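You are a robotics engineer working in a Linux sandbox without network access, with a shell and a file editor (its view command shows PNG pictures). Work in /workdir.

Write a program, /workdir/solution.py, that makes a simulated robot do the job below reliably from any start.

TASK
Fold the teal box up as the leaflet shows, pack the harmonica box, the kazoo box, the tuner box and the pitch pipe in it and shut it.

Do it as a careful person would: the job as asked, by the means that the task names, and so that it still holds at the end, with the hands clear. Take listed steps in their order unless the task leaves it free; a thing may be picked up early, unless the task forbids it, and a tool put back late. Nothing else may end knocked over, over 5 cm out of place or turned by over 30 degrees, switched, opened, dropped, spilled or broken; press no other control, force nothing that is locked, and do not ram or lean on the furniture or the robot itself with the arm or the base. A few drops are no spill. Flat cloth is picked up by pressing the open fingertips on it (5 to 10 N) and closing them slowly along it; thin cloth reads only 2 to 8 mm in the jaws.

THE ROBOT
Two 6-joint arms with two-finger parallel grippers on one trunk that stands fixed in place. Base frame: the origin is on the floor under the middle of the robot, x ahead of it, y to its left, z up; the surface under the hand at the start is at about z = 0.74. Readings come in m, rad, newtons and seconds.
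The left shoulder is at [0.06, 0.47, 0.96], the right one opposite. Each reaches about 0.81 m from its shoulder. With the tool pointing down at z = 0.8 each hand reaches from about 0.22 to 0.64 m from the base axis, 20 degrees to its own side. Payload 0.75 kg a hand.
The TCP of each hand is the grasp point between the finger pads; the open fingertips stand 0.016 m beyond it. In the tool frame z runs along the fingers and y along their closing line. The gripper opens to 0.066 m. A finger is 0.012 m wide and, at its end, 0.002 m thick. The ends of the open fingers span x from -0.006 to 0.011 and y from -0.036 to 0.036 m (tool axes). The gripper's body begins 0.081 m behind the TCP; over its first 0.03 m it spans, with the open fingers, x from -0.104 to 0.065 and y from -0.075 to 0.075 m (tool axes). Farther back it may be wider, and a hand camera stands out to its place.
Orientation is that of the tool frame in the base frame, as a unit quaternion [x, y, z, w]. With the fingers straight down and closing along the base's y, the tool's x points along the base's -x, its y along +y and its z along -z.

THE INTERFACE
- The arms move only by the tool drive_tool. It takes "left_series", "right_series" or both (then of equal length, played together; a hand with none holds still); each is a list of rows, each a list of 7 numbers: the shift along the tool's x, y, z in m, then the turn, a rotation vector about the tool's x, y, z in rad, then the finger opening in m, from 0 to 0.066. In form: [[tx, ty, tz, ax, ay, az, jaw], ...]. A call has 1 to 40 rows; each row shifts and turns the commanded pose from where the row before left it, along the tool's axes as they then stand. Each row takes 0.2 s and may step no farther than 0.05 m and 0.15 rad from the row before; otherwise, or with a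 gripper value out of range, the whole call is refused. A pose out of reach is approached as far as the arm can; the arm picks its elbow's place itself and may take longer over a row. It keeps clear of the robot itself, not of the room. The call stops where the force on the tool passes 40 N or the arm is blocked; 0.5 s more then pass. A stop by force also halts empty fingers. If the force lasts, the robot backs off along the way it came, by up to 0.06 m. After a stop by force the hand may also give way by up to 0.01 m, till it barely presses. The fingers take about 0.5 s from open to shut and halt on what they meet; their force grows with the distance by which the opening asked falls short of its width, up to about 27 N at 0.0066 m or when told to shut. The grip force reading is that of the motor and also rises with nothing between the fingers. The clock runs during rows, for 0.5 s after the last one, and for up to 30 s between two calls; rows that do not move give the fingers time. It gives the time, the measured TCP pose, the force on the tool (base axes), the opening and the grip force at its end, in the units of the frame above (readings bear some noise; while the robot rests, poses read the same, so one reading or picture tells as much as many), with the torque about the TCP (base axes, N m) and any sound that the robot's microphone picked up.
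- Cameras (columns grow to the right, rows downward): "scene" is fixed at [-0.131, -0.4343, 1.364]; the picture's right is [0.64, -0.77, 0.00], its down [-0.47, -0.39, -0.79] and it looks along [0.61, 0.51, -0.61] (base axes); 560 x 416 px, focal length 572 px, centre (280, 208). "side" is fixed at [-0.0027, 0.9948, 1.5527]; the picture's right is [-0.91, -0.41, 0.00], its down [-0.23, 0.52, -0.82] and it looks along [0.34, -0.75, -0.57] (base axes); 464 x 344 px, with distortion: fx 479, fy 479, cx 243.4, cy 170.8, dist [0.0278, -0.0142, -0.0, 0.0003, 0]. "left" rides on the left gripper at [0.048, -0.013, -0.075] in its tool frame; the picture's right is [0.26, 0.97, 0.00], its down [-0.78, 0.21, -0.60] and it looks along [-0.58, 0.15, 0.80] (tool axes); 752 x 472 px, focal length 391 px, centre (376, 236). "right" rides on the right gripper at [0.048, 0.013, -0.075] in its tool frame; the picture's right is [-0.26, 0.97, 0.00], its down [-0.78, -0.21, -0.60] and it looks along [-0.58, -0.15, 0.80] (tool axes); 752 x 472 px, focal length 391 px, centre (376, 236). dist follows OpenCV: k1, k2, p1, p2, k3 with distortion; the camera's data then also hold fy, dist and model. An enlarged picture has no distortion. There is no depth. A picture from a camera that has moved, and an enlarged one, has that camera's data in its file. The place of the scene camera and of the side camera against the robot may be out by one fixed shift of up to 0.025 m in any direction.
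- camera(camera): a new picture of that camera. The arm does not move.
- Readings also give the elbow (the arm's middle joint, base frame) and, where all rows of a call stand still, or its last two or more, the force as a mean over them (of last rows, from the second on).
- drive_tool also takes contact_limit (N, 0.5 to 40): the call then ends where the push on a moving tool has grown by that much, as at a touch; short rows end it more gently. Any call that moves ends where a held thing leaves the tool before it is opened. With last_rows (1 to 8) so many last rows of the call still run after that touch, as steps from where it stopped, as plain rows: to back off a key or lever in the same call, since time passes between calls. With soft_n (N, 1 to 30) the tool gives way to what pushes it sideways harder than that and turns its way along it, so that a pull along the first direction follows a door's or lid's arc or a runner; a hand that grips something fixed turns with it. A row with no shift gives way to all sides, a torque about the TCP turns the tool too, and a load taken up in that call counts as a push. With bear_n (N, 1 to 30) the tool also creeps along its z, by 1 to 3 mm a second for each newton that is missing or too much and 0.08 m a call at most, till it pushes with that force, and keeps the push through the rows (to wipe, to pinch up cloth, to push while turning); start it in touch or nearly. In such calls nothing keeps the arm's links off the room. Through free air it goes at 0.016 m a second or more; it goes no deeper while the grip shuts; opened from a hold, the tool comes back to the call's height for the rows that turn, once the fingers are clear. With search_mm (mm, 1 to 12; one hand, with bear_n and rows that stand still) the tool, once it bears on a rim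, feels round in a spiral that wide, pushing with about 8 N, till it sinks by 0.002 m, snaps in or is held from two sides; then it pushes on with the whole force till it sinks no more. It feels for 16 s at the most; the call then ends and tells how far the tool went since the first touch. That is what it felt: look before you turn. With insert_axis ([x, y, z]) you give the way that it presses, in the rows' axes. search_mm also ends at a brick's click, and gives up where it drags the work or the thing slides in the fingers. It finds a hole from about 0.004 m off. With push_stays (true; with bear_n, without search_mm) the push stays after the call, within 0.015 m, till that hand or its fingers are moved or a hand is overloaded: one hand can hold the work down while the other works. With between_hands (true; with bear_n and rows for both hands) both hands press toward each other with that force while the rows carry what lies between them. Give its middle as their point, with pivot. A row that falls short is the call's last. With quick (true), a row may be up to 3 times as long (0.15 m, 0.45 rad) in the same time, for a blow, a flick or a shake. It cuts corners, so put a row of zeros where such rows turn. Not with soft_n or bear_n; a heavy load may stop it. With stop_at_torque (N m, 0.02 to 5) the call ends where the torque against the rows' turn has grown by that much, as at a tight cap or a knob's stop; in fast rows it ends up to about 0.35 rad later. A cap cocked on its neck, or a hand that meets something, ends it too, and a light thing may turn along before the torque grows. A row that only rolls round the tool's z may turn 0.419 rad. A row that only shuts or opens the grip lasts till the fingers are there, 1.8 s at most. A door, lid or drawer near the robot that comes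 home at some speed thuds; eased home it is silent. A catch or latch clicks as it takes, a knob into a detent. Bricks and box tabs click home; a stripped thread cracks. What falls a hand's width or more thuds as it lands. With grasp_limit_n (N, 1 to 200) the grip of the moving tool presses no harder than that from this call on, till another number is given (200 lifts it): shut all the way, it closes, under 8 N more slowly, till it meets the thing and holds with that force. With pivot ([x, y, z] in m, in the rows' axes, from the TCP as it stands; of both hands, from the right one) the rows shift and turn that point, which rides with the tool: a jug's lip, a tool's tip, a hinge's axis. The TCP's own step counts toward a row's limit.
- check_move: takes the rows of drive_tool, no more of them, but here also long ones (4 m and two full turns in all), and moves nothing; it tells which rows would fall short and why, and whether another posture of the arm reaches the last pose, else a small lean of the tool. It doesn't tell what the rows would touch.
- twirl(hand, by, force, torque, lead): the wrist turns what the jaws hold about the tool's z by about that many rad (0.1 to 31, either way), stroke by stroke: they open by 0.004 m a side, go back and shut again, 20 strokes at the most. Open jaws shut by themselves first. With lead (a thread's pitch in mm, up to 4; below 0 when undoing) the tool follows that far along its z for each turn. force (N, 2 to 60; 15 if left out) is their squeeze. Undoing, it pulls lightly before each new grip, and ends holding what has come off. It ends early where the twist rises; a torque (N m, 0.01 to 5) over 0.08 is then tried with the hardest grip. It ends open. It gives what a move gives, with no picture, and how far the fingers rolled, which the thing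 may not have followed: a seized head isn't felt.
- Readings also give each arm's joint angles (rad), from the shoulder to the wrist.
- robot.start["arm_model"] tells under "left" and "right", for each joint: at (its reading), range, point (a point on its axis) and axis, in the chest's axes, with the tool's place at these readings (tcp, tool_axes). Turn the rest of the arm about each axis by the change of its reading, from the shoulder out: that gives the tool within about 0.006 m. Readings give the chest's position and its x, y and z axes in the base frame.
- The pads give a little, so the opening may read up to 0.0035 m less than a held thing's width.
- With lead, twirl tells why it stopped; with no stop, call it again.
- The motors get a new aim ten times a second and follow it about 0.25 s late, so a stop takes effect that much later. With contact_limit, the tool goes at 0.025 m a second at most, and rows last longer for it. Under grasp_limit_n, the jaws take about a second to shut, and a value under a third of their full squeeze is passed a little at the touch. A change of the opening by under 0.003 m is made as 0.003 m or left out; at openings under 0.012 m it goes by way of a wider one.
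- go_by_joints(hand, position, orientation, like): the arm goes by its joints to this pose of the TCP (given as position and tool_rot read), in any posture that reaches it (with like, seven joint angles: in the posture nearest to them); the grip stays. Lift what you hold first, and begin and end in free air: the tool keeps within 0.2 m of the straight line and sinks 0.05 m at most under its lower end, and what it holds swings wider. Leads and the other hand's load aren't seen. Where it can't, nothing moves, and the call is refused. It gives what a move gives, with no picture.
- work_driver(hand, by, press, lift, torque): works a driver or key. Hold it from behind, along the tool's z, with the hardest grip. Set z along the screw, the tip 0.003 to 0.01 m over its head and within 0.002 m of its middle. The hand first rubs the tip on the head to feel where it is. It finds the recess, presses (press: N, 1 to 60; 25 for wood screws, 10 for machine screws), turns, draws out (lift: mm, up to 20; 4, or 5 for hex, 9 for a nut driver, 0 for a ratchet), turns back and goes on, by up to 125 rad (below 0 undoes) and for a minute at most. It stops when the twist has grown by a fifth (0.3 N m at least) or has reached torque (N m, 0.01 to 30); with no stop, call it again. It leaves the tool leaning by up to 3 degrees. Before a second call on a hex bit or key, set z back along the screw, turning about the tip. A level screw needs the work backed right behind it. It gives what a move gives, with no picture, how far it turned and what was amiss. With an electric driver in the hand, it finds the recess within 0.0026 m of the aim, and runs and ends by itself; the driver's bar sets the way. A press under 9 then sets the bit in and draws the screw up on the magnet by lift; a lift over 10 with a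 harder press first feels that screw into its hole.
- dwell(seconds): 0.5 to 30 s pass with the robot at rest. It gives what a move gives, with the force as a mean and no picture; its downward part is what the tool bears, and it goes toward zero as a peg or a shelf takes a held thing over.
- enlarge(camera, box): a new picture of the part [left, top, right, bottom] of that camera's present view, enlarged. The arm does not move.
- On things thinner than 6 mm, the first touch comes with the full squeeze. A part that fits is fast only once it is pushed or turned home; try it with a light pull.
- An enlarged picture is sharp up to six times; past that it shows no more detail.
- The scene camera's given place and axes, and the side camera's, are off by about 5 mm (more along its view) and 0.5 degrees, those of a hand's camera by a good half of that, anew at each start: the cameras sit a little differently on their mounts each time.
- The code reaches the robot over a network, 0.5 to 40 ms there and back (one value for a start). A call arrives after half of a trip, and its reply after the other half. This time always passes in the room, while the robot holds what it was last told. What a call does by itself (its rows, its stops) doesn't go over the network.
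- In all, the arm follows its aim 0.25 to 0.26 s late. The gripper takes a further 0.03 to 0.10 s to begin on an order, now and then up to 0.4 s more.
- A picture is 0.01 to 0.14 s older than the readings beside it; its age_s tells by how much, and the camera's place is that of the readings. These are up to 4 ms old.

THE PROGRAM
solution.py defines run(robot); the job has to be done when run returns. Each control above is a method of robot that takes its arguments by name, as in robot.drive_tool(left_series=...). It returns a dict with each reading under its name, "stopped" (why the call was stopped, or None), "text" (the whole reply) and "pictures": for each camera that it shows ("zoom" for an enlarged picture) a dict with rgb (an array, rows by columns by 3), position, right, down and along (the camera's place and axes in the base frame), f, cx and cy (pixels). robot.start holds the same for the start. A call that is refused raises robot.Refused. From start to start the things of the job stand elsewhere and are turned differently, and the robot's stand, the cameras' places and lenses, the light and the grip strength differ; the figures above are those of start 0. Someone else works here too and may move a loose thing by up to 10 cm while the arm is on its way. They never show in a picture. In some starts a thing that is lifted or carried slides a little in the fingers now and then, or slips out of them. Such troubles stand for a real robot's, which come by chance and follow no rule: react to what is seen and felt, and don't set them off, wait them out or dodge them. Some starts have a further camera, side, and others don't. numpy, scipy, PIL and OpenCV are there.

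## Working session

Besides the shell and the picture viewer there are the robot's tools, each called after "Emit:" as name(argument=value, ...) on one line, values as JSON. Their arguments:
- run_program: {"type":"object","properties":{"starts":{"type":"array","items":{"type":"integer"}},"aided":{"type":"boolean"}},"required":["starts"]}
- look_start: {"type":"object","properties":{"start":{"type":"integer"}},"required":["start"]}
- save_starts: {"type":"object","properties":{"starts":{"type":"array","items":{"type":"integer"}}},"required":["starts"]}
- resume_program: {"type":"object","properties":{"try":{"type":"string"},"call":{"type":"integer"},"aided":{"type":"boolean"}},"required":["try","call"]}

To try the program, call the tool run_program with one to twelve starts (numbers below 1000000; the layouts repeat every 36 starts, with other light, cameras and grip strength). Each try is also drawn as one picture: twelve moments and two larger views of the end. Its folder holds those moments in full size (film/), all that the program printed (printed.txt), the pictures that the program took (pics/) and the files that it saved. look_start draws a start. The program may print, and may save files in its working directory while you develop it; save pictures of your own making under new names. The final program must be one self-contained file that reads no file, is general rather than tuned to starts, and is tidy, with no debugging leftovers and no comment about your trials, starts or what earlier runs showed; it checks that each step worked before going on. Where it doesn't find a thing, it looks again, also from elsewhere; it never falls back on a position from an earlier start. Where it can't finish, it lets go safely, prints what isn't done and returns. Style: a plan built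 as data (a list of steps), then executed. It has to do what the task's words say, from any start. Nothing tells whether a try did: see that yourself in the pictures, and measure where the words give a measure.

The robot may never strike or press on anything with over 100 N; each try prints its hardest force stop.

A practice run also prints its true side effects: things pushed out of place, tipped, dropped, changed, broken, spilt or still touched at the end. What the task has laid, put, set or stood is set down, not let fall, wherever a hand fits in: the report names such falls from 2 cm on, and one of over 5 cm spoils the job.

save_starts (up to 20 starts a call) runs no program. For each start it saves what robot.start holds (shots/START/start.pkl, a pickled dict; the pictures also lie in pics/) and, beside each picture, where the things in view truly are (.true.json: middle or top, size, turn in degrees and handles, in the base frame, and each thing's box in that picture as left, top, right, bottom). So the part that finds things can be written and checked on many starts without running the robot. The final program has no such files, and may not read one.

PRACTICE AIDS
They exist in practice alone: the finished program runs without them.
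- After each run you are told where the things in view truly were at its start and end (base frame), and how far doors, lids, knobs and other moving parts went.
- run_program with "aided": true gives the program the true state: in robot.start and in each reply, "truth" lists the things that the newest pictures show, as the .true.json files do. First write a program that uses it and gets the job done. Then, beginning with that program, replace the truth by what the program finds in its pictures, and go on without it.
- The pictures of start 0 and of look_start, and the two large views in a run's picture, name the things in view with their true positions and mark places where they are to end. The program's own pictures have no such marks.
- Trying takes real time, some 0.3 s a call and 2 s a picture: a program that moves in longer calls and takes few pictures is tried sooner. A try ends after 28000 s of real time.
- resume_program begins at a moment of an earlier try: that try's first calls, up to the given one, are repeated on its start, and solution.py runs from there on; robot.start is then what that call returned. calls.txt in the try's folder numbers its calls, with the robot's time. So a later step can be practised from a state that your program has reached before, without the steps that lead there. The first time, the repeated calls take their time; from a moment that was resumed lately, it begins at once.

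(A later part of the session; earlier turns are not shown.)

```bash
cd /workdir && cat see.py
```

```text
import cv2
from scipy.spatial import ConvexHull

TABLE = 0.74


def rectangle(x0, x1, y0, y1):
    return [(x0, y0), (x1, y0), (x1, y1), (x0, y1)]


def mirrored(outline):
    return [(-x, y) for x, y in outline[::-1]]


def blank():
    """The panels of the blank: parent, a point of the crease, its axis and convex outlines (mm, in the flat)."""
    tab = [(38.3, -181.3), (68.3, -181.3), (71.3, -178.3), (35.3, -178.3)]
    panels = {
        'floor': (None, (0, 0), (1, 0), [rectangle(-96.5, 96.5, -76.5, 76.5)]),
        'front wall': ('floor', (0, -76.5), (-1, 0), [rectangle(-98.5, 98.5, -124.6, -76.5)]),
        'wall top': ('front wall', (0, -124.6), (-1, 0), [rectangle(-94, 94, -131.5, -124.6)]),
        'inner wall': ('wall top', (0, -131.5), (-1, 0),
                       [[(-91, -178.3), (91, -178.3), (94, -131.5), (-94, -131.5)], tab, mirrored(tab)]),
        'back wall': ('floor', (0, 76.5), (1, 0), [rectangle(-96.7, 96.7, 76.5, 124.5)]),
        'lid': ('back wall', (0, 124.5), (1, 0), [rectangle(-93, 93, 124.5, 267.5)]),
        'lid flap': ('lid', (0, 267.5), (1, 0), [[(-87.3, 267.5), (87.3, 267.5), (75.5, 307.3), (-75.5, 307.3)]])}
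    for side, sx in (('left ', -1), ('right ', 1)):
        on = mirrored if sx < 0 else list
        panels[side + 'side'] = ('floor', (96.5 * sx, 0), (0, -sx), [on(rectangle(96.5, 145, -74, 74))])
        panels[side + 'front ear'] = (side + 'side', (0, -73.3), (-1, 0),
                                      [on([(100.3, -133.2), (132.7, -133.2), (143, -113.3), (143, -73.3), (100.3, -73.3)])])
        panels[side + 'back ear'] = (side + 'side', (0, 73.3), (1, 0),
                                     [on([(100.3, 73.3), (143, 73.3), (143, 108.2), (132.7, 128.2), (100.3, 128.2)])])
        panels[side + 'lid wing'] = ('lid', (92.5 * sx, 0), (0, -sx),
                                     [on([(93, 131), (100, 133.5), (108, 138.5), (115.5, 146), (123, 157), (132, 176),
                                          (132, 245.5), (93, 261)])])
    return panels


PANELS = blank()
CREASES = list(PANELS)[1:]
SEEN_CREASES = [name for name in CREASES if name != 'wall top']


class Piece:
    """A convex piece of card: its bounding planes and points along its outline, in the flat."""

    def __init__(self, panel, outline):
        self.panel = panel
        corners = np.array(outline, float) / 1000
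        sides = np.roll(corners, -1, 0) - corners
        lengths = np.linalg.norm(sides, axis=1)
        out = np.c_[sides[:, 1] / lengths, -sides[:, 0] / lengths, 0 * lengths]
        self.corners = np.array([(x, y, z) for x, y in corners for z in (0, 0.003)])
        self.normals = np.vstack([out, UP, -UP])
        self.levels = np.r_[(out[:, :2] * corners).sum(1), 0.003, 0]
        self.beyond = np.c_[corners + sides / 2, 0.0015 + 0 * lengths] + 0.0045 * out
        self.cut = np.zeros(len(self.normals), bool)
        spots = [(i, s) for i, length in enumerate(lengths) for s in np.linspace(0.003, length - 0.003, int(length / 0.005))]
        self.edge = np.repeat([i for i, s in spots], 2)
        self.points = np.array([np.r_[corners[i] + sides[i] * s / lengths[i], z] for i, s in spots for z in (0, 0.003)])

    def holds(self, points):
        return (points @ self.normals.T < self.levels).all(1)


PIECES = [Piece(name, outline) for name, panel in PANELS.items() for outline in panel[3]]
for _piece in PIECES:
    _piece.cut[:-2] = ~np.any([other.holds(_piece.beyond) for other in PIECES], 0)


def unfold(place, angles):
    """Pose of every panel, and the twists of the creases, for a place (x, y, yaw) and crease angles."""
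    poses, twists = {'floor': (turn(place[2] * UP), np.r_[place[:2], TABLE])}, []
    for name, angle in zip(CREASES, angles):
        parent, point, axis, _ = PANELS[name]
        (R, t), point, axis = poses[parent], np.r_[point, 1.5] / 1000, np.r_[axis, 0.0]
        r = turn(axis * angle)
        poses[name] = R @ r, t + R @ (point - r @ point)
        twists.append(twist(R @ axis, R @ point + t))
    return poses, np.array(twists)


def twist(axis, point):
    return np.r_[np.cross(point, axis), axis]


def hangs_on(name):
    return [] if name == 'floor' else [CREASES.index(name)] + hangs_on(PANELS[name][0])


def first_hit(eye, rays, poses):
    """For each ray the piece that it meets first (-1 for none), and whether it ends on anything but teal."""
    near, which, bare = np.full(len(rays), np.inf), np.full(len(rays), -1), np.ones(len(rays), bool)
    for k, piece in enumerate(PIECES):
        R, t = poses[piece.panel]
        rate = rays @ R @ piece.normals.T + 1e-12
        s = (piece.levels - piece.normals @ (R.T @ (eye - t))) / rate
        entry = np.where(rate < 0, s, -np.inf)
        hit = (entry.max(1) < np.where(rate > 0, s, np.inf).min(1)) & (entry.max(1) > 0) & (entry.max(1) < near)
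        near[hit], which[hit], bare[hit] = entry[hit].max(1), k, piece.cut[entry[hit].argmax(1)]
    return which, bare


FINGER = np.array([(x, y, z) for xs, ys, z in (((-4, 8), (-0.5, 3), 17.5), ((-25, 24), (4, 30), -50)) for x in xs for y in ys]) / 1000

GRIPPER = [np.array([(x, y, z) for xs, width, z in part for x in xs for y in (-width, width)]) / 1000
           for part in ((((-5, 9), 10, 17), ((-27, 30), 42, -70)), (((-25, 70), 75, -68), ((-40, 70), 75, -110)))]


class View:
    """A picture with even colours, and the place from which it was taken."""

    def __init__(self, picture, gain):
        self.rgb = cv2.GaussianBlur(picture['rgb'].astype(np.float32) * gain, (0, 0), 0.7)
        self.f, self.centre = picture['f'], np.array([picture['cx'], picture['cy']]) - 0.5
        self.eye = np.array(picture['position'], float)
        self.R = Rot.from_matrix(np.column_stack([picture['right'], picture['down'], picture['along']])).as_matrix()
        self.open = np.ones(self.rgb.shape[:2], np.float32)
        self.coloured_ground = 0 * self.open
        red, green, blue = cv2.split(self.rgb)
        self.teal = np.minimum(green, 1.15 * blue) - red - 2 * np.maximum(blue - 1.15 * green, 0)
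        self.teal_share = self.teal / (green + 14)

    def ride(self, p, R, gap):
        """Note how the camera sits on the tool, and blank out the fingers."""
        self.mount = R.T @ (self.eye - p), R.T @ self.R
        for sign in (1, -1):
            self.paint(self.open, ((FINGER + [0, gap / 2, 0]) * [1, sign, 1]) @ R.T + p, 0, 25)

    def hide(self, p, R):
        """Blank out the other hand."""
        for solid in (part @ R.T + p for part in GRIPPER):
            if self.pixels(solid)[1].min() > 0.02:
                self.paint(self.open, solid, 0, 5)

    def paint(self, image, solid, value, rim=1):
        outline = cv2.convexHull(self.pixels(solid)[0].astype(np.int32))
        cv2.fillConvexPoly(image, outline, value)
        cv2.polylines(image, [outline], True, 0, rim)

    def pixels(self, points):
        local = (points - self.eye) @ self.R
        depth = np.maximum(local[..., 2], 0.004)
        return local[..., :2] / depth[..., None] * self.f + self.centre, depth

    def rays(self, pixels):
        return np.c_[(pixels - self.centre) / self.f, np.ones(len(pixels))] @ self.R.T

    def read(self, image, pixels):
        if pixels.size == 0:
            return np.zeros(pixels.shape[:2])
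        return cv2.remap(image, pixels.astype(np.float32), None, cv2.INTER_LINEAR)

    def colours(self):
        """Hue in degrees, how surely there is a colour at all, and brightness against that of the table."""
        hue, saturation, value = cv2.split(cv2.cvtColor(self.rgb, cv2.COLOR_RGB2HSV))
        light = np.percentile(value[(saturation < 0.25) & (self.open > 0)], 75)
        return hue, np.clip((saturation * value - 9) / 14, 0, 1), value / light

    def outline(self, poses):
        """Points of the box where teal should give way to something else in this picture, with normals that way."""
        rows = []
        for k, piece in enumerate(PIECES):
            R, t = poses[piece.panel]
            rows.append(np.c_[piece.points @ R.T + t, np.cross(UP, piece.normals[piece.edge]) @ R.T, 20 * k + piece.edge])
        rows = np.vstack(rows)
        at, depth = self.pixels(rows[:, :3])
        normal = (self.pixels(rows[:, :3] + 1e-4 * rows[:, 3:6])[0] - at) @ [[0, 1], [-1, 0]]
        normal /= np.linalg.norm(normal, axis=1)[:, None] + 1e-12
        across = at + np.array([-2.7, -0.7, 0.7, 2.7])[:, None, None] * normal
        keep = (depth > 0.05) & (self.read(self.open, across).min(0) > 0.99)
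        rows, at, depth, normal = (a[keep] for a in (rows, at, depth, normal))
        hit, bare = (a.reshape(4, -1) for a in first_hit(self.eye, self.rays(across[:, keep].reshape(-1, 2)), poses))
        line = rows[:, 6].astype(int)
        keep = (bare[0] == bare[1]) & (bare[1] != bare[2]) & (bare[2] == bare[3]) & (hit[1:3] == line // 20).any(0)
        normal[bare[0]] *= -1
        return tuple(a[keep] for a in (rows[:, :3], line, at, depth, normal))

    def crossings(self, at, normal, reach):
        """Up to four places along each normal, nearest first, where teal ends."""
        steps = np.arange(-reach - 4, reach + 4.5, 0.5)
        line = at[:, None] + steps[:, None] * normal[:, None]
        amount, share, seen = (self.read(image, line) for image in (self.teal, self.teal_share, self.open))
        teal = share > 0.22
        i, k = np.nonzero(teal[:, 3:-12] & teal[:, 7:-8] & ~teal[:, 8:-7] & (seen[:, :-15] > 0.99) & (seen[:, 15:] > 0.99))
        near = amount[i[:, None], k[:, None] + np.arange(2, 13)]
        high, low = near[:, :4].max(1, initial=0), np.maximum(near[:, 6:].min(1, initial=255), -10)
        near = np.minimum.accumulate(np.where(np.arange(11) < near[:, :4].argmax(1)[:, None], high[:, None], near), 1)
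        level = (high + low)[:, None] / 2
        where = steps[k + 2] + 0.5 * np.clip((near[:, :-1] - level) / (near[:, :-1] - near[:, 1:] + 1e-6), 0, 1).sum(1)
        found = np.full((len(at), 4), 1e3)
        count = np.zeros(len(at), int)
        for j in np.argsort(np.abs(where)):
            if count[i[j]] < 4 and high[j] - low[j] > 12:
                found[i[j], count[i[j]]] = where[j]
                count[i[j]] += 1
        return found


def match(views, solids, score, middle, radius, yaws, cell):
    """Where near a middle, and how turned, convex solids best cover the pixels of a score; gives shift, turn and merit."""
    size = max(np.linalg.norm((solid - middle)[:, :2], axis=1).max() for solid in solids) + 0.02
    size += max((solid[:, 2] - middle[2]).max() for solid in solids)
    half, n = int(size / cell), int(radius / cell)
    grid = np.arange(-half - n, half + n + 1) * cell
    plane = middle + np.stack(np.broadcast_arrays(grid[None], grid[:, None], 0), -1)
    total, area = np.zeros((len(yaws), 2 * n + 1, 2 * n + 1)), 0
    for view in views:
        flat = view.read(score(view) * view.open, view.pixels(plane)[0])
        for k, yaw in enumerate(yaws):
            shape = np.zeros((2 * half + 1,) * 2, np.uint8)
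            for solid in solids:
                rays = (solid - middle) @ Rz(yaw).T + middle - view.eye
                spots = view.eye + rays * ((middle[2] - view.eye[2]) / np.minimum(rays[:, 2], -0.01))[:, None]
                cv2.fillConvexPoly(shape, cv2.convexHull(np.int32(16 * (half + (spots - middle)[:, :2] / cell))), 1, shift=4)
            rim = cv2.dilate(shape, np.ones((7, 7))) - shape
            total[k] += cv2.matchTemplate(flat, np.float32(shape) - 0.5 * np.float32(rim), cv2.TM_CCORR)
        area += shape.sum()
    k, row, column = np.unravel_index(total.argmax(), total.shape)
    return cell * np.array([column - n, row - n, 0]), yaws[k], total.max() / area


def teal_score(view):
    return np.clip((view.teal_share - 0.15) * 10, -0.3, 1)


def hue_score(middle, width):
    def score(view):
        hue, sure, _ = view.colours()
        no_glare = np.clip(10 * (0.82 - view.rgb.min(2) / (view.rgb.max(2) + 1)), 0, 1)
        return np.float32(sure * np.where(np.abs((hue - middle + 180) % 360 - 180) < width, 1, -no_glare))
    return score


def metal_score(view):
    """Black, or without colour over a coloured ground, since the pitch pipe may glare."""
    _, sure, light = view.colours()
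    return np.float32((1 - sure) * np.clip(3.2 - 4 * light, view.coloured_ground, 1) - sure)


def board_score(view):
    hue, sure, light = view.colours()
    wood = np.where((hue > 27) & (hue < 44), 1, np.where(view.teal_share > 0.1, -1, 0.6))
    return np.float32(np.clip(5 * light - 2, 0, 1) * (sure * wood + sure - 1))


class Belief:
    """What is known of both arms' errors, of the box's place and of its creases, with the uncertainty of it all."""
    ARM = {'left': slice(0, 12), 'right': slice(12, 24)}
    PLACE, ANGLES, SLACK = np.arange(24, 27), np.arange(27, 41), np.arange(41, 47)
    PLAY = np.repeat([0.0005, 0.0015], 3)

    def __init__(self):
        self.x = np.zeros(47)
        arm = [0.012] * 3 + [0.04] * 3 + [0.003] * 3 + [0.005] * 3
        self.P = np.diag(np.r_[arm, arm, 0.03, 0.03, 0.1, [0.002] * 14, self.PLAY] ** 2)

    def loosen(self, index, spread):
        self.P[index, index] += np.square(spread)

    @staticmethod
    def index(crease):
        """Where a crease's angle is kept. The wall top is too narrow to see, so its angle counts to the inner wall."""
        return Belief.ANGLES[[CREASES.index(name) for name in ['wall top'] * (crease == 'inner wall') + [crease]]]

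    def unsure(self, crease):
        return doubt(self.P, crease)

    def spread(self, crease):
        k = self.index(crease)
        return np.sqrt(self.P[np.ix_(k, k)].sum())

    def expect(self, crease, angle, spread):
        k = self.index(crease)
        self.reset(k, angle / len(k), 0.002)
        self.P[np.ix_(k, k)] += (spread / len(k)) ** 2

    def solids(self, x):
        poses = unfold(x[self.PLACE], x[self.ANGLES])[0]
        return [piece.corners @ poses[piece.panel][0].T + poses[piece.panel][1] for piece in PIECES]

    def place_camera(self, view, arm, x):
        """Set the view's camera by the state x; gives the twists by which the state moves it."""
        own, slack = x[self.ARM[arm.name]], x[self.SLACK]
        p, R, axes, points = arm.chain(view.joints + own[:6])
        view.eye = p + R @ (view.mount[0] + own[6:9] + slack[:3])
        view.R = R @ turn(own[9:] + slack[3:]) @ view.mount[1]
        loose = [np.r_[axis, 0, 0, 0] for axis in R.T] + [twist(axis, view.eye) for axis in R.T]
        twists = np.zeros((47, 6))
        twists[self.ARM[arm.name]] = [twist(*joint) for joint in zip(axes, points)] + loose
        twists[self.SLACK] = loose
        return twists

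    def compare(self, view, arm, x, reach):
        """Offsets of the picture's edges from the box's outline, their spread, and how the state changes them."""
        twists = -self.place_camera(view, arm, x)
        poses, twists[self.ANGLES] = unfold(x[self.PLACE], x[self.ANGLES])
        twists[self.PLACE] = [np.eye(6)[0], np.eye(6)[1], twist(UP, poses['floor'][1])]
        points, line, at, depth, normal = view.outline(poses)
        pull = np.c_[normal * view.f, -(normal * (at - view.centre)).sum(1)] / depth[:, None] @ view.R.T
        J = np.c_[pull, np.cross(points, pull)] @ twists.T
        piece = line // 20
        J[:, self.ANGLES] *= MOVED_BY[piece]
        noise = np.hypot(0.5, 0.0003 * view.f / depth)
        return view.crossings(at, normal, reach), J, noise, np.sqrt(1 + np.bincount(line)[line] / 3), piece, at

    def fit(self, view, arm, x, widest):
        """Refine x on the picture; gives the state, its covariance, and which outline points found their edge."""
        prior = np.linalg.inv(self.P)
        for width in [w for w in (24, 12, 6, 3) if w < widest] + [1.5, 1.2]:
            found, J, noise, shared, piece, at = self.compare(view, arm, x, 3 * width + 2)
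            scale = np.maximum(np.minimum(width, np.sqrt(((J @ self.P) * J).sum(1))), 1.3 * noise)
            step, information = np.zeros(47), prior
            for _ in range(6):
                offset = np.take_along_axis(found, np.abs(found - (J @ step)[:, None]).argmin(1)[:, None], 1)[:, 0]
                miss = np.abs(offset - J @ step) / scale
                weight = (miss < 4) / (1 + miss ** 2) ** 2 / (np.maximum(noise, scale / 3) * shared) ** 2
                information = prior + J.T @ (J * weight[:, None])
                step = np.linalg.solve(information, J.T @ (weight * offset) + prior @ (self.x - x))
            x = x + step
        return Fit(x, np.linalg.inv(information), np.abs(offset - J @ step) < 2.5 * noise, piece, at)

    def accept(self, fit):
        self.x, self.P = fit.x.copy(), fit.P.copy()
        self.reset(self.SLACK, 0, self.PLAY)

    def reset(self, index, value, spread):
        self.x[index], self.P[index], self.P[:, index] = value, 0, 0
        self.loosen(index, spread)


class Fit:
    """A state fitted to a picture, and which points of the outline found their edge."""

    def __init__(self, x, P, found, piece, at):
        self.x, self.P, self.found, self.piece, self.at = x, P, found, piece, at
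        self.merit = 2 * found.sum() - len(found)
        self.good = found.sum() >= max(25, 0.6 * len(found))

    def own(self, crease):
        return self.found[MOVED_BY[self.piece, CREASES.index(crease)]]

    def shows(self, crease, least):
        own = self.own(crease)
        return own.sum() >= max(least, 0.65 * len(own)) and not doubt(self.P, crease)


def doubt(P, crease):
    k = Belief.index(crease)
    return P[np.ix_(k, k)].sum() > np.radians(3.5) ** 2


MOVED_BY = np.array([np.isin(np.arange(14), hangs_on(piece.panel)) for piece in PIECES])


def even_gain(rgb):
    """Gains that make the grey table top grey."""
    pixels = rgb.reshape(-1, 3)[::7].astype(np.float32)
    pixels = pixels[(pixels.min(1) > 0.72 * pixels.max(1)) & (pixels.max(1) > 70) & (pixels.max(1) < 245)]
    grey = np.median(pixels / pixels.mean(1)[:, None], 0)
    return np.float32(1 / grey)
```

```bash
cd /workdir && sed -n 1,420p job.py
```

```text
PARK = {'left': ([0.30, 0.42, 1.0], DOWN, OPEN), 'right': ([0.31, -0.28, 0.95], DOWN, 0.0)}
SIDE = {-1: 'left ', 1: 'right '}
STILL = (None, None, None, np.zeros(3))


class Failed(Exception):
    pass


def sin(deg):
    return np.sin(np.radians(deg))


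def cos(deg):
    return np.cos(np.radians(deg))


def atan2(y, x):
    return np.degrees(np.arctan2(y, x))


def between(keys, n):
    keys = np.array(keys, float)
    return [k0 + u * (k1 - k0) for k0, k1 in zip(keys, keys[1:]) for u in np.arange(1, n + 1) / n]


def rest_after(angle):
    """Where a crease comes to rest that was bent to an angle."""
    return max(0.0, 0.595 * (angle - 14.5))


def tcp(P, R, finger=0, gap=0):
    """The TCP that brings a fingertip (-1, 1, or 0 for their middle) to P."""
    return P - R @ [0.002, finger * gap / 2, 0.016]


class Frame:
    """A place on the table; coordinates in it are in mm, its yaw in degrees."""

    def __init__(self, p, yaw, z=TABLE):
        self.p, self.yaw, self.R = np.array([p[0], p[1], z]), yaw, Rz(yaw)

    def at(self, x, y, z=0):
        return self.p + self.R @ np.array([x, y, z]) / 1000

    def all(self, points):
        return self.p + np.asarray(points) @ self.R.T / 1000

    def local(self, p):
        return (p - self.p) @ self.R * 1000

    def sub(self, x, y, yaw):
        return Frame(self.at(x, y), self.yaw + yaw, self.p[2])

    def solid(self, width, length, height):
        return np.array([self.at(x * width / 2, y * length / 2, z * height) for x in (-1, 1) for y in (-1, 1) for z in (0, 1)])


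class Job(Rig):
    """The robot together with what it has seen."""

    def __init__(self, robot):
        super().__init__(robot)
        self.belief = Belief()
        self.gain = {name: even_gain(picture['rgb']) for name, picture in robot.start['pictures'].items()}
        self.first = {name: self.view_in(robot.start, name) for name in self.gain}
        self.board, self.edge, self.goods, self.cleared = None, None, {}, []

    @property
    def box(self):
        x, y, yaw = self.belief.x[Belief.PLACE]
        return Frame((x, y), np.degrees(yaw))

    def angle(self, crease):
        return np.degrees(self.belief.x[Belief.index(crease)].sum())

    def expect(self, state):
        """Take creases to stand at angles, each given with its spread."""
        for crease, (angle, spread) in state.items():
            self.belief.expect(crease, np.radians(angle), np.radians(spread))

    def expect_box(self, frame, spread):
        self.belief.reset(Belief.PLACE, [*frame.p[:2], np.radians(frame.yaw)], spread * np.array([1, 1, 7]))

    def gap(self, hand):
        return 1000 * self.last[hand + '_finger_gap']

    def tip(self, hand, finger=0):
        p, R = self.arm[hand].pose()
        return p - tcp(0, R, finger, self.gap(hand) / 1000)

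    def view_in(self, reply, camera):
        view = View(reply['pictures'][camera], self.gain[camera])
        if camera in HANDS:
            view.ride(np.array(reply[camera + '_position']), Rot.from_quat(reply[camera + '_tool_rot']).as_matrix(),
                      reply[camera + '_finger_gap'])
            view.joints = np.array(reply[camera + '_joint angles'])[JOINTS]
            self.belief.place_camera(view, self.arm[camera], self.belief.x)
            view.hide(*self.arm[HANDS[camera == 'left']].pose())
        return view

    def view(self, camera):
        self.note(self.robot.dwell(seconds=0.5))
        return self.view_in({**self.last, **self.note(self.robot.camera(camera=camera))}, camera)

    def fixed_views(self):
        return [self.view(camera) for camera in self.gain if camera not in HANDS]

    def stir(self, shift=0.003):
        """Allow for what a push may have done to the box and to the panels that stand free."""
        raised = np.abs(self.belief.x[Belief.ANGLES]) > 0.08
        free = [raised[hangs_on(crease)].any() for crease in CREASES]
        self.belief.loosen(Belief.PLACE, shift * np.array([1, 1, 7]))
        self.belief.loosen(Belief.ANGLES, np.where(free, 0.025, 0.003))

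    def look(self, hand, *creases):
        """Fit the box to a picture of a hand's camera; tells whether it shows the box and those creases."""
        belief, arm, view = self.belief, self.arm[hand], self.view(hand)
        unsure = {crease: (np.radians(self.angle(crease)), belief.spread(crease)) for crease in SEEN_CREASES if belief.unsure(crease)}
        fit = belief.fit(view, arm, belief.x, 30)
        for crease in dict.fromkeys([*creases, *unsure]):
            if not fit.shows(crease, 5 * (crease in unsure)) and (crease in creases or fit.own(crease).size > 10):
                turned = np.eye(len(belief.x))[Belief.index(crease)].mean(0)
                start = fit.x if fit.good else belief.x
                others = [belief.fit(view, arm, start + np.radians(by) * turned, 15) for by in (-75, -50, -30, -14, 14, 30, 50)]
                fit = max([fit] + others, key=lambda f: f.merit)
        self.shown = view, fit  #D
        unseen = [crease for crease in {*creases, *unsure} if not (fit.good and fit.shows(crease, 5 * (crease in unsure)))]
        if fit.good:
            belief.accept(fit)
            for h in HANDS:
                self.arm[h].offset = belief.x[Belief.ARM[h]][:6]
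        for crease in unseen:
            belief.expect(crease, *unsure.get(crease, (np.radians(self.angle(crease)), 0.2)))
        return fit.good and not set(unseen) & set(creases)

    def tell(self, hand, spot, height, *states):
        """Take on that one of several states of the creases which a new picture bears out best."""
        self.gaze(hand, self.box.at(*spot), height)
        view, merits = self.view(hand), []
        for state in states:
            self.expect(state)
            merits.append(self.belief.fit(view, self.arm[hand], self.belief.x, 30).merit)
        log('    tell', merits)  #D
        self.expect(states[np.argmax(merits)])

    def spot_box(self, views, radius, turns):
        """Place the box roughly by its teal area."""
        box = self.box
        shift, yaw, merit = match(views, self.belief.solids(self.belief.x), teal_score, box.at(0, 0, 3), radius,
                                  np.arange(-turns, turns + 1, 4), 0.006)
        log('spot box', shift, yaw, merit)  #D
        if merit > 0.1:
            self.expect_box(Frame(box.p + shift, box.yaw + yaw), 0.02)
        return merit > 0.1

    def can(self, hand, marks, spare=0.008):
        """Whether a hand reaches all marks with something to spare."""
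        arm = self.arm[hand]
        try:
            return all(arm.slack(p - 0.2 * R[:, 2]) > spare and arm.posture(p, R) is not None for p, R, *_ in marks)
        except Unreachable:
            return False

    def heading(self, hand, P):
        d = P - self.arm[hand].shoulder
        return atan2(d[1], d[0])

    def gaze(self, hand, P, height, heading=None, tilt=0):
        """Bring the open fingertips to a height (mm) from which the camera looks at P."""
        seat, axes = self.first[hand].mount
        natural = self.heading(hand, P)
        heading = natural if heading is None else heading
        for lean in range(0, 46, 5):
            R = Rz(natural) @ Ry(-lean) @ Rz(heading - natural) @ Ry(-tilt) @ DOWN
            along, above = R @ axes[:, 2], R @ (seat - [0, 0, 0.016])
            eye = P + along * (TABLE + height / 1000 + above[2] - P[2]) / min(along[2], -0.25)
            mark = eye - R @ seat, R, OPEN
            if self.can(hand, [mark], 0.02):
                return self.go(hand, mark)
        raise Unreachable('no place to look from')

    def go(self, hand, mark):
        arm = self.arm[hand]
        if self.travel(hand, mark) or np.linalg.norm(arm.pose()[0] - mark[0]) > 0.015:
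            log('    astray', hand, 1000 * (arm.pose()[0] - mark[0]))  #D
            arm.lost = True
            if self.travel(hand, mark, 4, contact_limit=20):
                raise Failed('the %s arm was stopped on its way' % hand)

    def inspect(self, hand, spot, *creases, height=85, heading=None):
        """Look at a spot of the box till the box and those creases are seen, from elsewhere if need be."""
        for more, aside in ((0, 0), (60, 35), (130, -35), (60, 0)):
            P = self.box.at(*spot)
            try:
                self.gaze(hand, P, height + more, aside + (self.heading(hand, P) if heading is None else self.box.yaw + heading))
            except Unreachable as trouble:
                log('    cannot look', repr(trouble)[:200])  #D
                continue
            if self.look(hand, *creases):
                return
            if more > 100:
                self.spot_box([self.view(hand)] + self.fixed_views(), 0.15, 40)
        raise Failed('cannot make out the ' + (' and '.join(creases) or 'box'))

    def bear(self, hand, on, z, push, above=50):
        """Set the fingertips down at about a height and press; on(z, push, pace) gives the marks."""
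        self.go(hand, on(z + above))
        self.move(hand, on(z + 8))
        self.settle(hand)
        self.move(hand, on(z, 0, 0.004), on(z, 8))
        z += np.clip(1000 * (self.arm[hand].pose()[0] - self.arm[hand].target()[0])[2], -4, 6)
        for share in (1, 0.8, 0.6):
            if not self.move(hand, on(z, share * push)):
                self.state('  bears', '%s z %.1f push %.0f F %s' % (hand, z, share * push, np.round(self.last[hand + '_ft_force'])))  #D
                return
        raise Failed('the %s hand cannot press there' % hand)

    def rise(self, hand, by=0.07):
        arm = self.arm[hand]
        if arm.lost:
            arm.goal = arm.q.copy()
        p, R = arm.target()
        wrist = p + by * UP - 0.2 * R[:, 2]
        try:
            self.move(hand, STILL, (p + by * UP + max(0, 0.002 - arm.slack(wrist)) * unit(arm.shoulder - wrist),))
        except Unreachable:
            shoulder = np.eye(6)[1] * by / arm.jacobian(arm.goal)[2][2, 1]
            self.play({hand: [(arm.goal + u * shoulder, arm.jaw, np.zeros(3)) for u in np.linspace(0, 1, 8)]})

    def park(self, *hands):
        for hand in hands:
            self.go(hand, PARK[hand])


# ---- finding things ----

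def find_blank(job):
    job.expect_box(Frame((0.44, 0.18), 0), 0.1)
    if not job.spot_box(job.first.values(), 0.25, 76):
        job.park('right', 'left')
        if not job.spot_box([job.view(hand) for hand in HANDS] + job.fixed_views(), 0.35, 76):
            raise Failed('no blank in view')


SURVEY = {'left': [((0, -60), 190, 0, 0), ((40, -110), 140, 50, -10), ((-40, 130), 170, 115, 0), ((-90, -60), 130, -50, -10),
                   ((-60, 100), 130, -110, 0), ((0, -120), 100, 0, 20)],
          'right': [((0, -90), 190, 0, 10), ((60, -130), 140, -55, 0), ((-60, -130), 140, 55, 0), ((0, -150), 90, 0, 25),
                    ((-60, -140), 130, 100, 0)]}


def calibrate(job, hand):
    """See the blank from several sides, which shows where it lies and where the hand truly is."""
    job.park(*(other for other in HANDS if other != hand))
    seen = 0
    for spot, height, aside, tilt in SURVEY[hand]:
        P = job.box.at(*spot)
        try:
            job.gaze(hand, P, height, job.heading(hand, P) + aside, tilt)
        except Unreachable:
            log('unreachable view', spot)  #D
            continue
        seen += job.look(hand) or (job.spot_box([job.view(hand)], 0.15, 20) and job.look(hand))
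    if seen < 3:
        raise Failed('the %s camera does not find the blank' % hand)


def find_board(job):
    def place(views, board, radius, yaws, cell):
        shift, yaw, merit = match(views, [board.solid(300, 130, 8)], board_score, board.at(0, 0, 8), radius, yaws, cell)
        log('board', shift, yaw, merit)  #D
        if merit < 0.1:
            raise Failed('no board in view')
        return Frame(board.p + shift, board.yaw + yaw)
    board = place(list(job.first.values()) + job.fixed_views(), Frame((0.46, -0.14), 0), 0.2, np.arange(-90, 90, 6), 0.006)
    views = []
    for x in (-70, 70):
        job.gaze('right', board.at(x, 0), 190, tilt=-5)
        views.append(job.view('right'))
    job.board = place(views, board, 0.06, np.arange(-14, 15, 2), 0.003)
    job.park('right')
    job.edge = min(job.board.solid(300, 130, 8)[:, 0].min(), job.box.all(footprint(job))[:, 0].min())
    job.report_board()  #D


# ---- moving the box ----

def prod(job, hand, P, z, push=0, pace=None):
    """The shut fingertips over a point, leaning as much as the reach asks."""
    far = np.linalg.norm((P - job.arm[hand].shoulder)[:2])
    R = Rz(job.heading(hand, P)) @ Ry(-np.degrees(np.arcsin(np.clip((far - 0.57) / 0.2, 0, 0.68)))) @ DOWN
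    return tcp(P + UP * z / 1000, R), R, 0, -push * UP, pace


def hold(job, hand, P, push):
    job.bear(hand, lambda *how: prod(job, hand, P, *how), 4, push, 66)


def overlap(job, points, longer=0):
    """How deep (mm) points reach into the board; below 0 it is their distance from it."""
    return (np.array([150 + longer, 65]) - np.abs(job.board.local(points)[:, :2])).min(1).max()


def footprint(job):
    poses = unfold(np.zeros(3), job.belief.x[Belief.ANGLES])[0]
    return 1000 * np.vstack([piece.points[::6] @ poses[piece.panel][0].T + poses[piece.panel][1] for piece in PIECES])


def best_place(job, wish, wrists, room=(), turns=range(-15, 16, 5), spare=20, nearest=0.325):
    """The place near a wished one where the box is clear of the rest and the wrists get to their points of it."""
    points = np.vstack([footprint(job), *room])
    near, beyond = min(0.2, job.edge), job.board.p[1] + 0.685
    longer = 22 * (job.angle('lid flap') > 20)

    def cost(F):
        spots = F.all(points)
        tight = max(0, spare - 1000 * min(job.arm[hand].slack(F.at(*point)) for hand, point in wrists))
        outside = max(0, near - spots[:, 0].min()) + max(0, spots[:, 1].max() - beyond)
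        return (1000 * np.linalg.norm(F.p - wish.p) + 2.5 * abs(F.yaw - wish.yaw) + 0.25 * tight ** 2
                + 30 * max(0, overlap(job, spots, longer) + 10) + 2000 * outside)
    best = min((Frame(wish.p[:2] + [x, y], wish.yaw + yaw) for x in np.arange(-0.1, 0.025, 0.01)
                if wish.p[0] + x > max(nearest, job.edge + 0.055) or x > 0.015
                for y in np.arange(-0.04, 0.15, 0.005) for yaw in turns), key=cost)
    log('    place', best.p[:2], best.yaw, 'cost %.0f' % cost(best), 'slack', [int(1000 * job.arm[h].slack(best.at(*p))) for h, p in wrists])  #D
    return best


def draw_near(job):
    """Slide the blank by the least way that brings its near side within easy reach and clear of the robot's trunk."""
    wrists = [('left', (85, 0, 180))]
    for _ in range(3):
        job.inspect('left', (0, -60), height=130)
        box = job.box
        nearest = 0.203 + 0.187 * cos(box.yaw) + 0.022 * abs(sin(box.yaw))
        if job.arm['left'].slack(box.at(*wrists[0][1])) > 0.016 and box.p[0] > nearest:
            return
        wish = Frame((max(box.p[0], nearest + 0.013), box.p[1]), box.yaw)
        goal = best_place(job, wish, wrists, turns=[0], spare=42, nearest=nearest + 0.012)
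        hold(job, 'left', box.p, 12)
        job.move('left', *[prod(job, 'left', P, 4, 12) for P in between([box.p, goal.p + 0.006 * unit(goal.p - box.p + 1e-9)], 11)])
        job.rise('left')
        job.expect_box(goal, 0.012)
    raise Failed('the blank does not slide')


def carry(job, wish, wrists, room=(), leeway=0):
    """Take the box by its near side and set it at the best place near a wished one, unless it is there."""
    def on(F, r, gap, lift=0):
        fork = side_fork(job, -1, F)
        u, z = fork.face(angle, r)
        return fork.mark(0, u + 1.5, z + lift, angle - 90, gap)

    def clear(F):
        ways = [Frame(F.p + [0, y, 0], F.yaw) for y in np.arange(0, 0.04, 0.004)]
        return next((G for G in ways if overlap(job, G.all(points)) < -3), ways[-1])

    def there(way, turned):
        return np.linalg.norm(job.box.p - goal.p) < way and abs(job.box.yaw - goal.yaw) < turned

    goal, points = best_place(job, Frame(wish[:2], wish[2]), wrists, room), footprint(job)
    if there(leeway, 300 * leeway):
        return
    for attempt in range(5):
        job.inspect('left', (-80, 0, 20), 'left side', height=100, heading=-90)
        box, angle = job.box, job.angle('left side')
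        if there(0.006 + 0.002 * attempt, 2.5 + attempt):
            return
        job.go('left', on(box, 75, 36))
        job.move('left', on(box, 55, 36))
        job.settle('left')
        job.move('left', on(box, 24, 36))
        job.move('left', on(box, 24, 0), on(box, 24, 0), grasp_limit_n=200)
        way = [clear(Frame(k[:2], k[2])) for k in between([(*box.p[:2], box.yaw), (*goal.p[:2], goal.yaw)], 8)]
        job.move('left', *[on(F, 24, 0, 3) for F in [box] + way], on(goal, 24, 0), step=0.015)
        job.move('left', on(goal, 24, 36), on(goal, 24, 36), on(goal, 75, 36))
        job.stir()
        job.expect_box(goal, 0.008)
    raise Failed('the box does not stay where it is set')


# A wished place (x, y, yaw), the points of the box that the wrists must get to, and room that the fingers need (mm).
FOR_SIDE = (0.393, 0.195, 0), [('left', (150, 0, 250))], [(0, -190, 0)]
FOR_EARS = (0.375, 0.195, 0), [('left', (112, -112, 285))], [(0, -190, 0)]
FOR_FRONT = (0.375, 0.195, 0), [('right', (-98, -183, 205)), ('left', (66, -95, 300))], [(-66, -192, 0)]
FOR_LID = (0.43, 0.12, 4), [('right', (-16, -207, 216)), ('left', (135, 70, 300))]
FOR_PACKING = (0.36, 0.09, -20), [('right', point) for point in ((-46, -100, 196), (53, -116, 196), (-46, -96, 265), (-20, -152, 290))]
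STILL_THERE = (*FOR_PACKING, (), 0.03)


# ---- creasing ----

TAPER = 0.079


class Fork:
    """The left hand astride a crease. The frame's x points inward, and a lean over 0 tips the wrist that way."""

    def __init__(self, job, frame, flip, length=48.5, need=1):
        self.job, self.F, self.flip, self.length, self.need = job, frame, flip, length, need

    def mark(self, finger, u, z, lean, gap, jaw=None, push=(0, 0), pace=None):
        R = self.F.R @ Ry(lean) @ Rz(-90 * self.flip) @ DOWN
        return (tcp(self.F.at(u, 0, z), R, finger * self.flip, gap / 1000), R, np.clip(gap if jaw is None else jaw, 0, 66) / 1000,
                self.F.R @ [push[0], 0, -push[1]], pace)

    def tip(self, finger):
        return self.F.local(self.job.tip('left', finger * self.flip))[[0, 2]]

    def move(self, *marks, **options):
        return self.job.move('left', *marks, **options)

    @staticmethod
    def face(angle, r):
        """A point of the panel's outer face."""
        return np.array([-r * cos(angle) - 1.5 * sin(angle), 1.5 + r * sin(angle) - 1.5 * cos(angle)])

    def span(self, u, angle, lean):
        """Opening at which the outer finger touches the panel, the inner one standing at u."""
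        d = self.face(angle, np.linspace(0, self.length, 100)) - [[u], [3.5]]
        depth, width = np.array([sin(lean), cos(lean)]) @ d, np.array([-cos(lean), sin(lean)]) @ d
```

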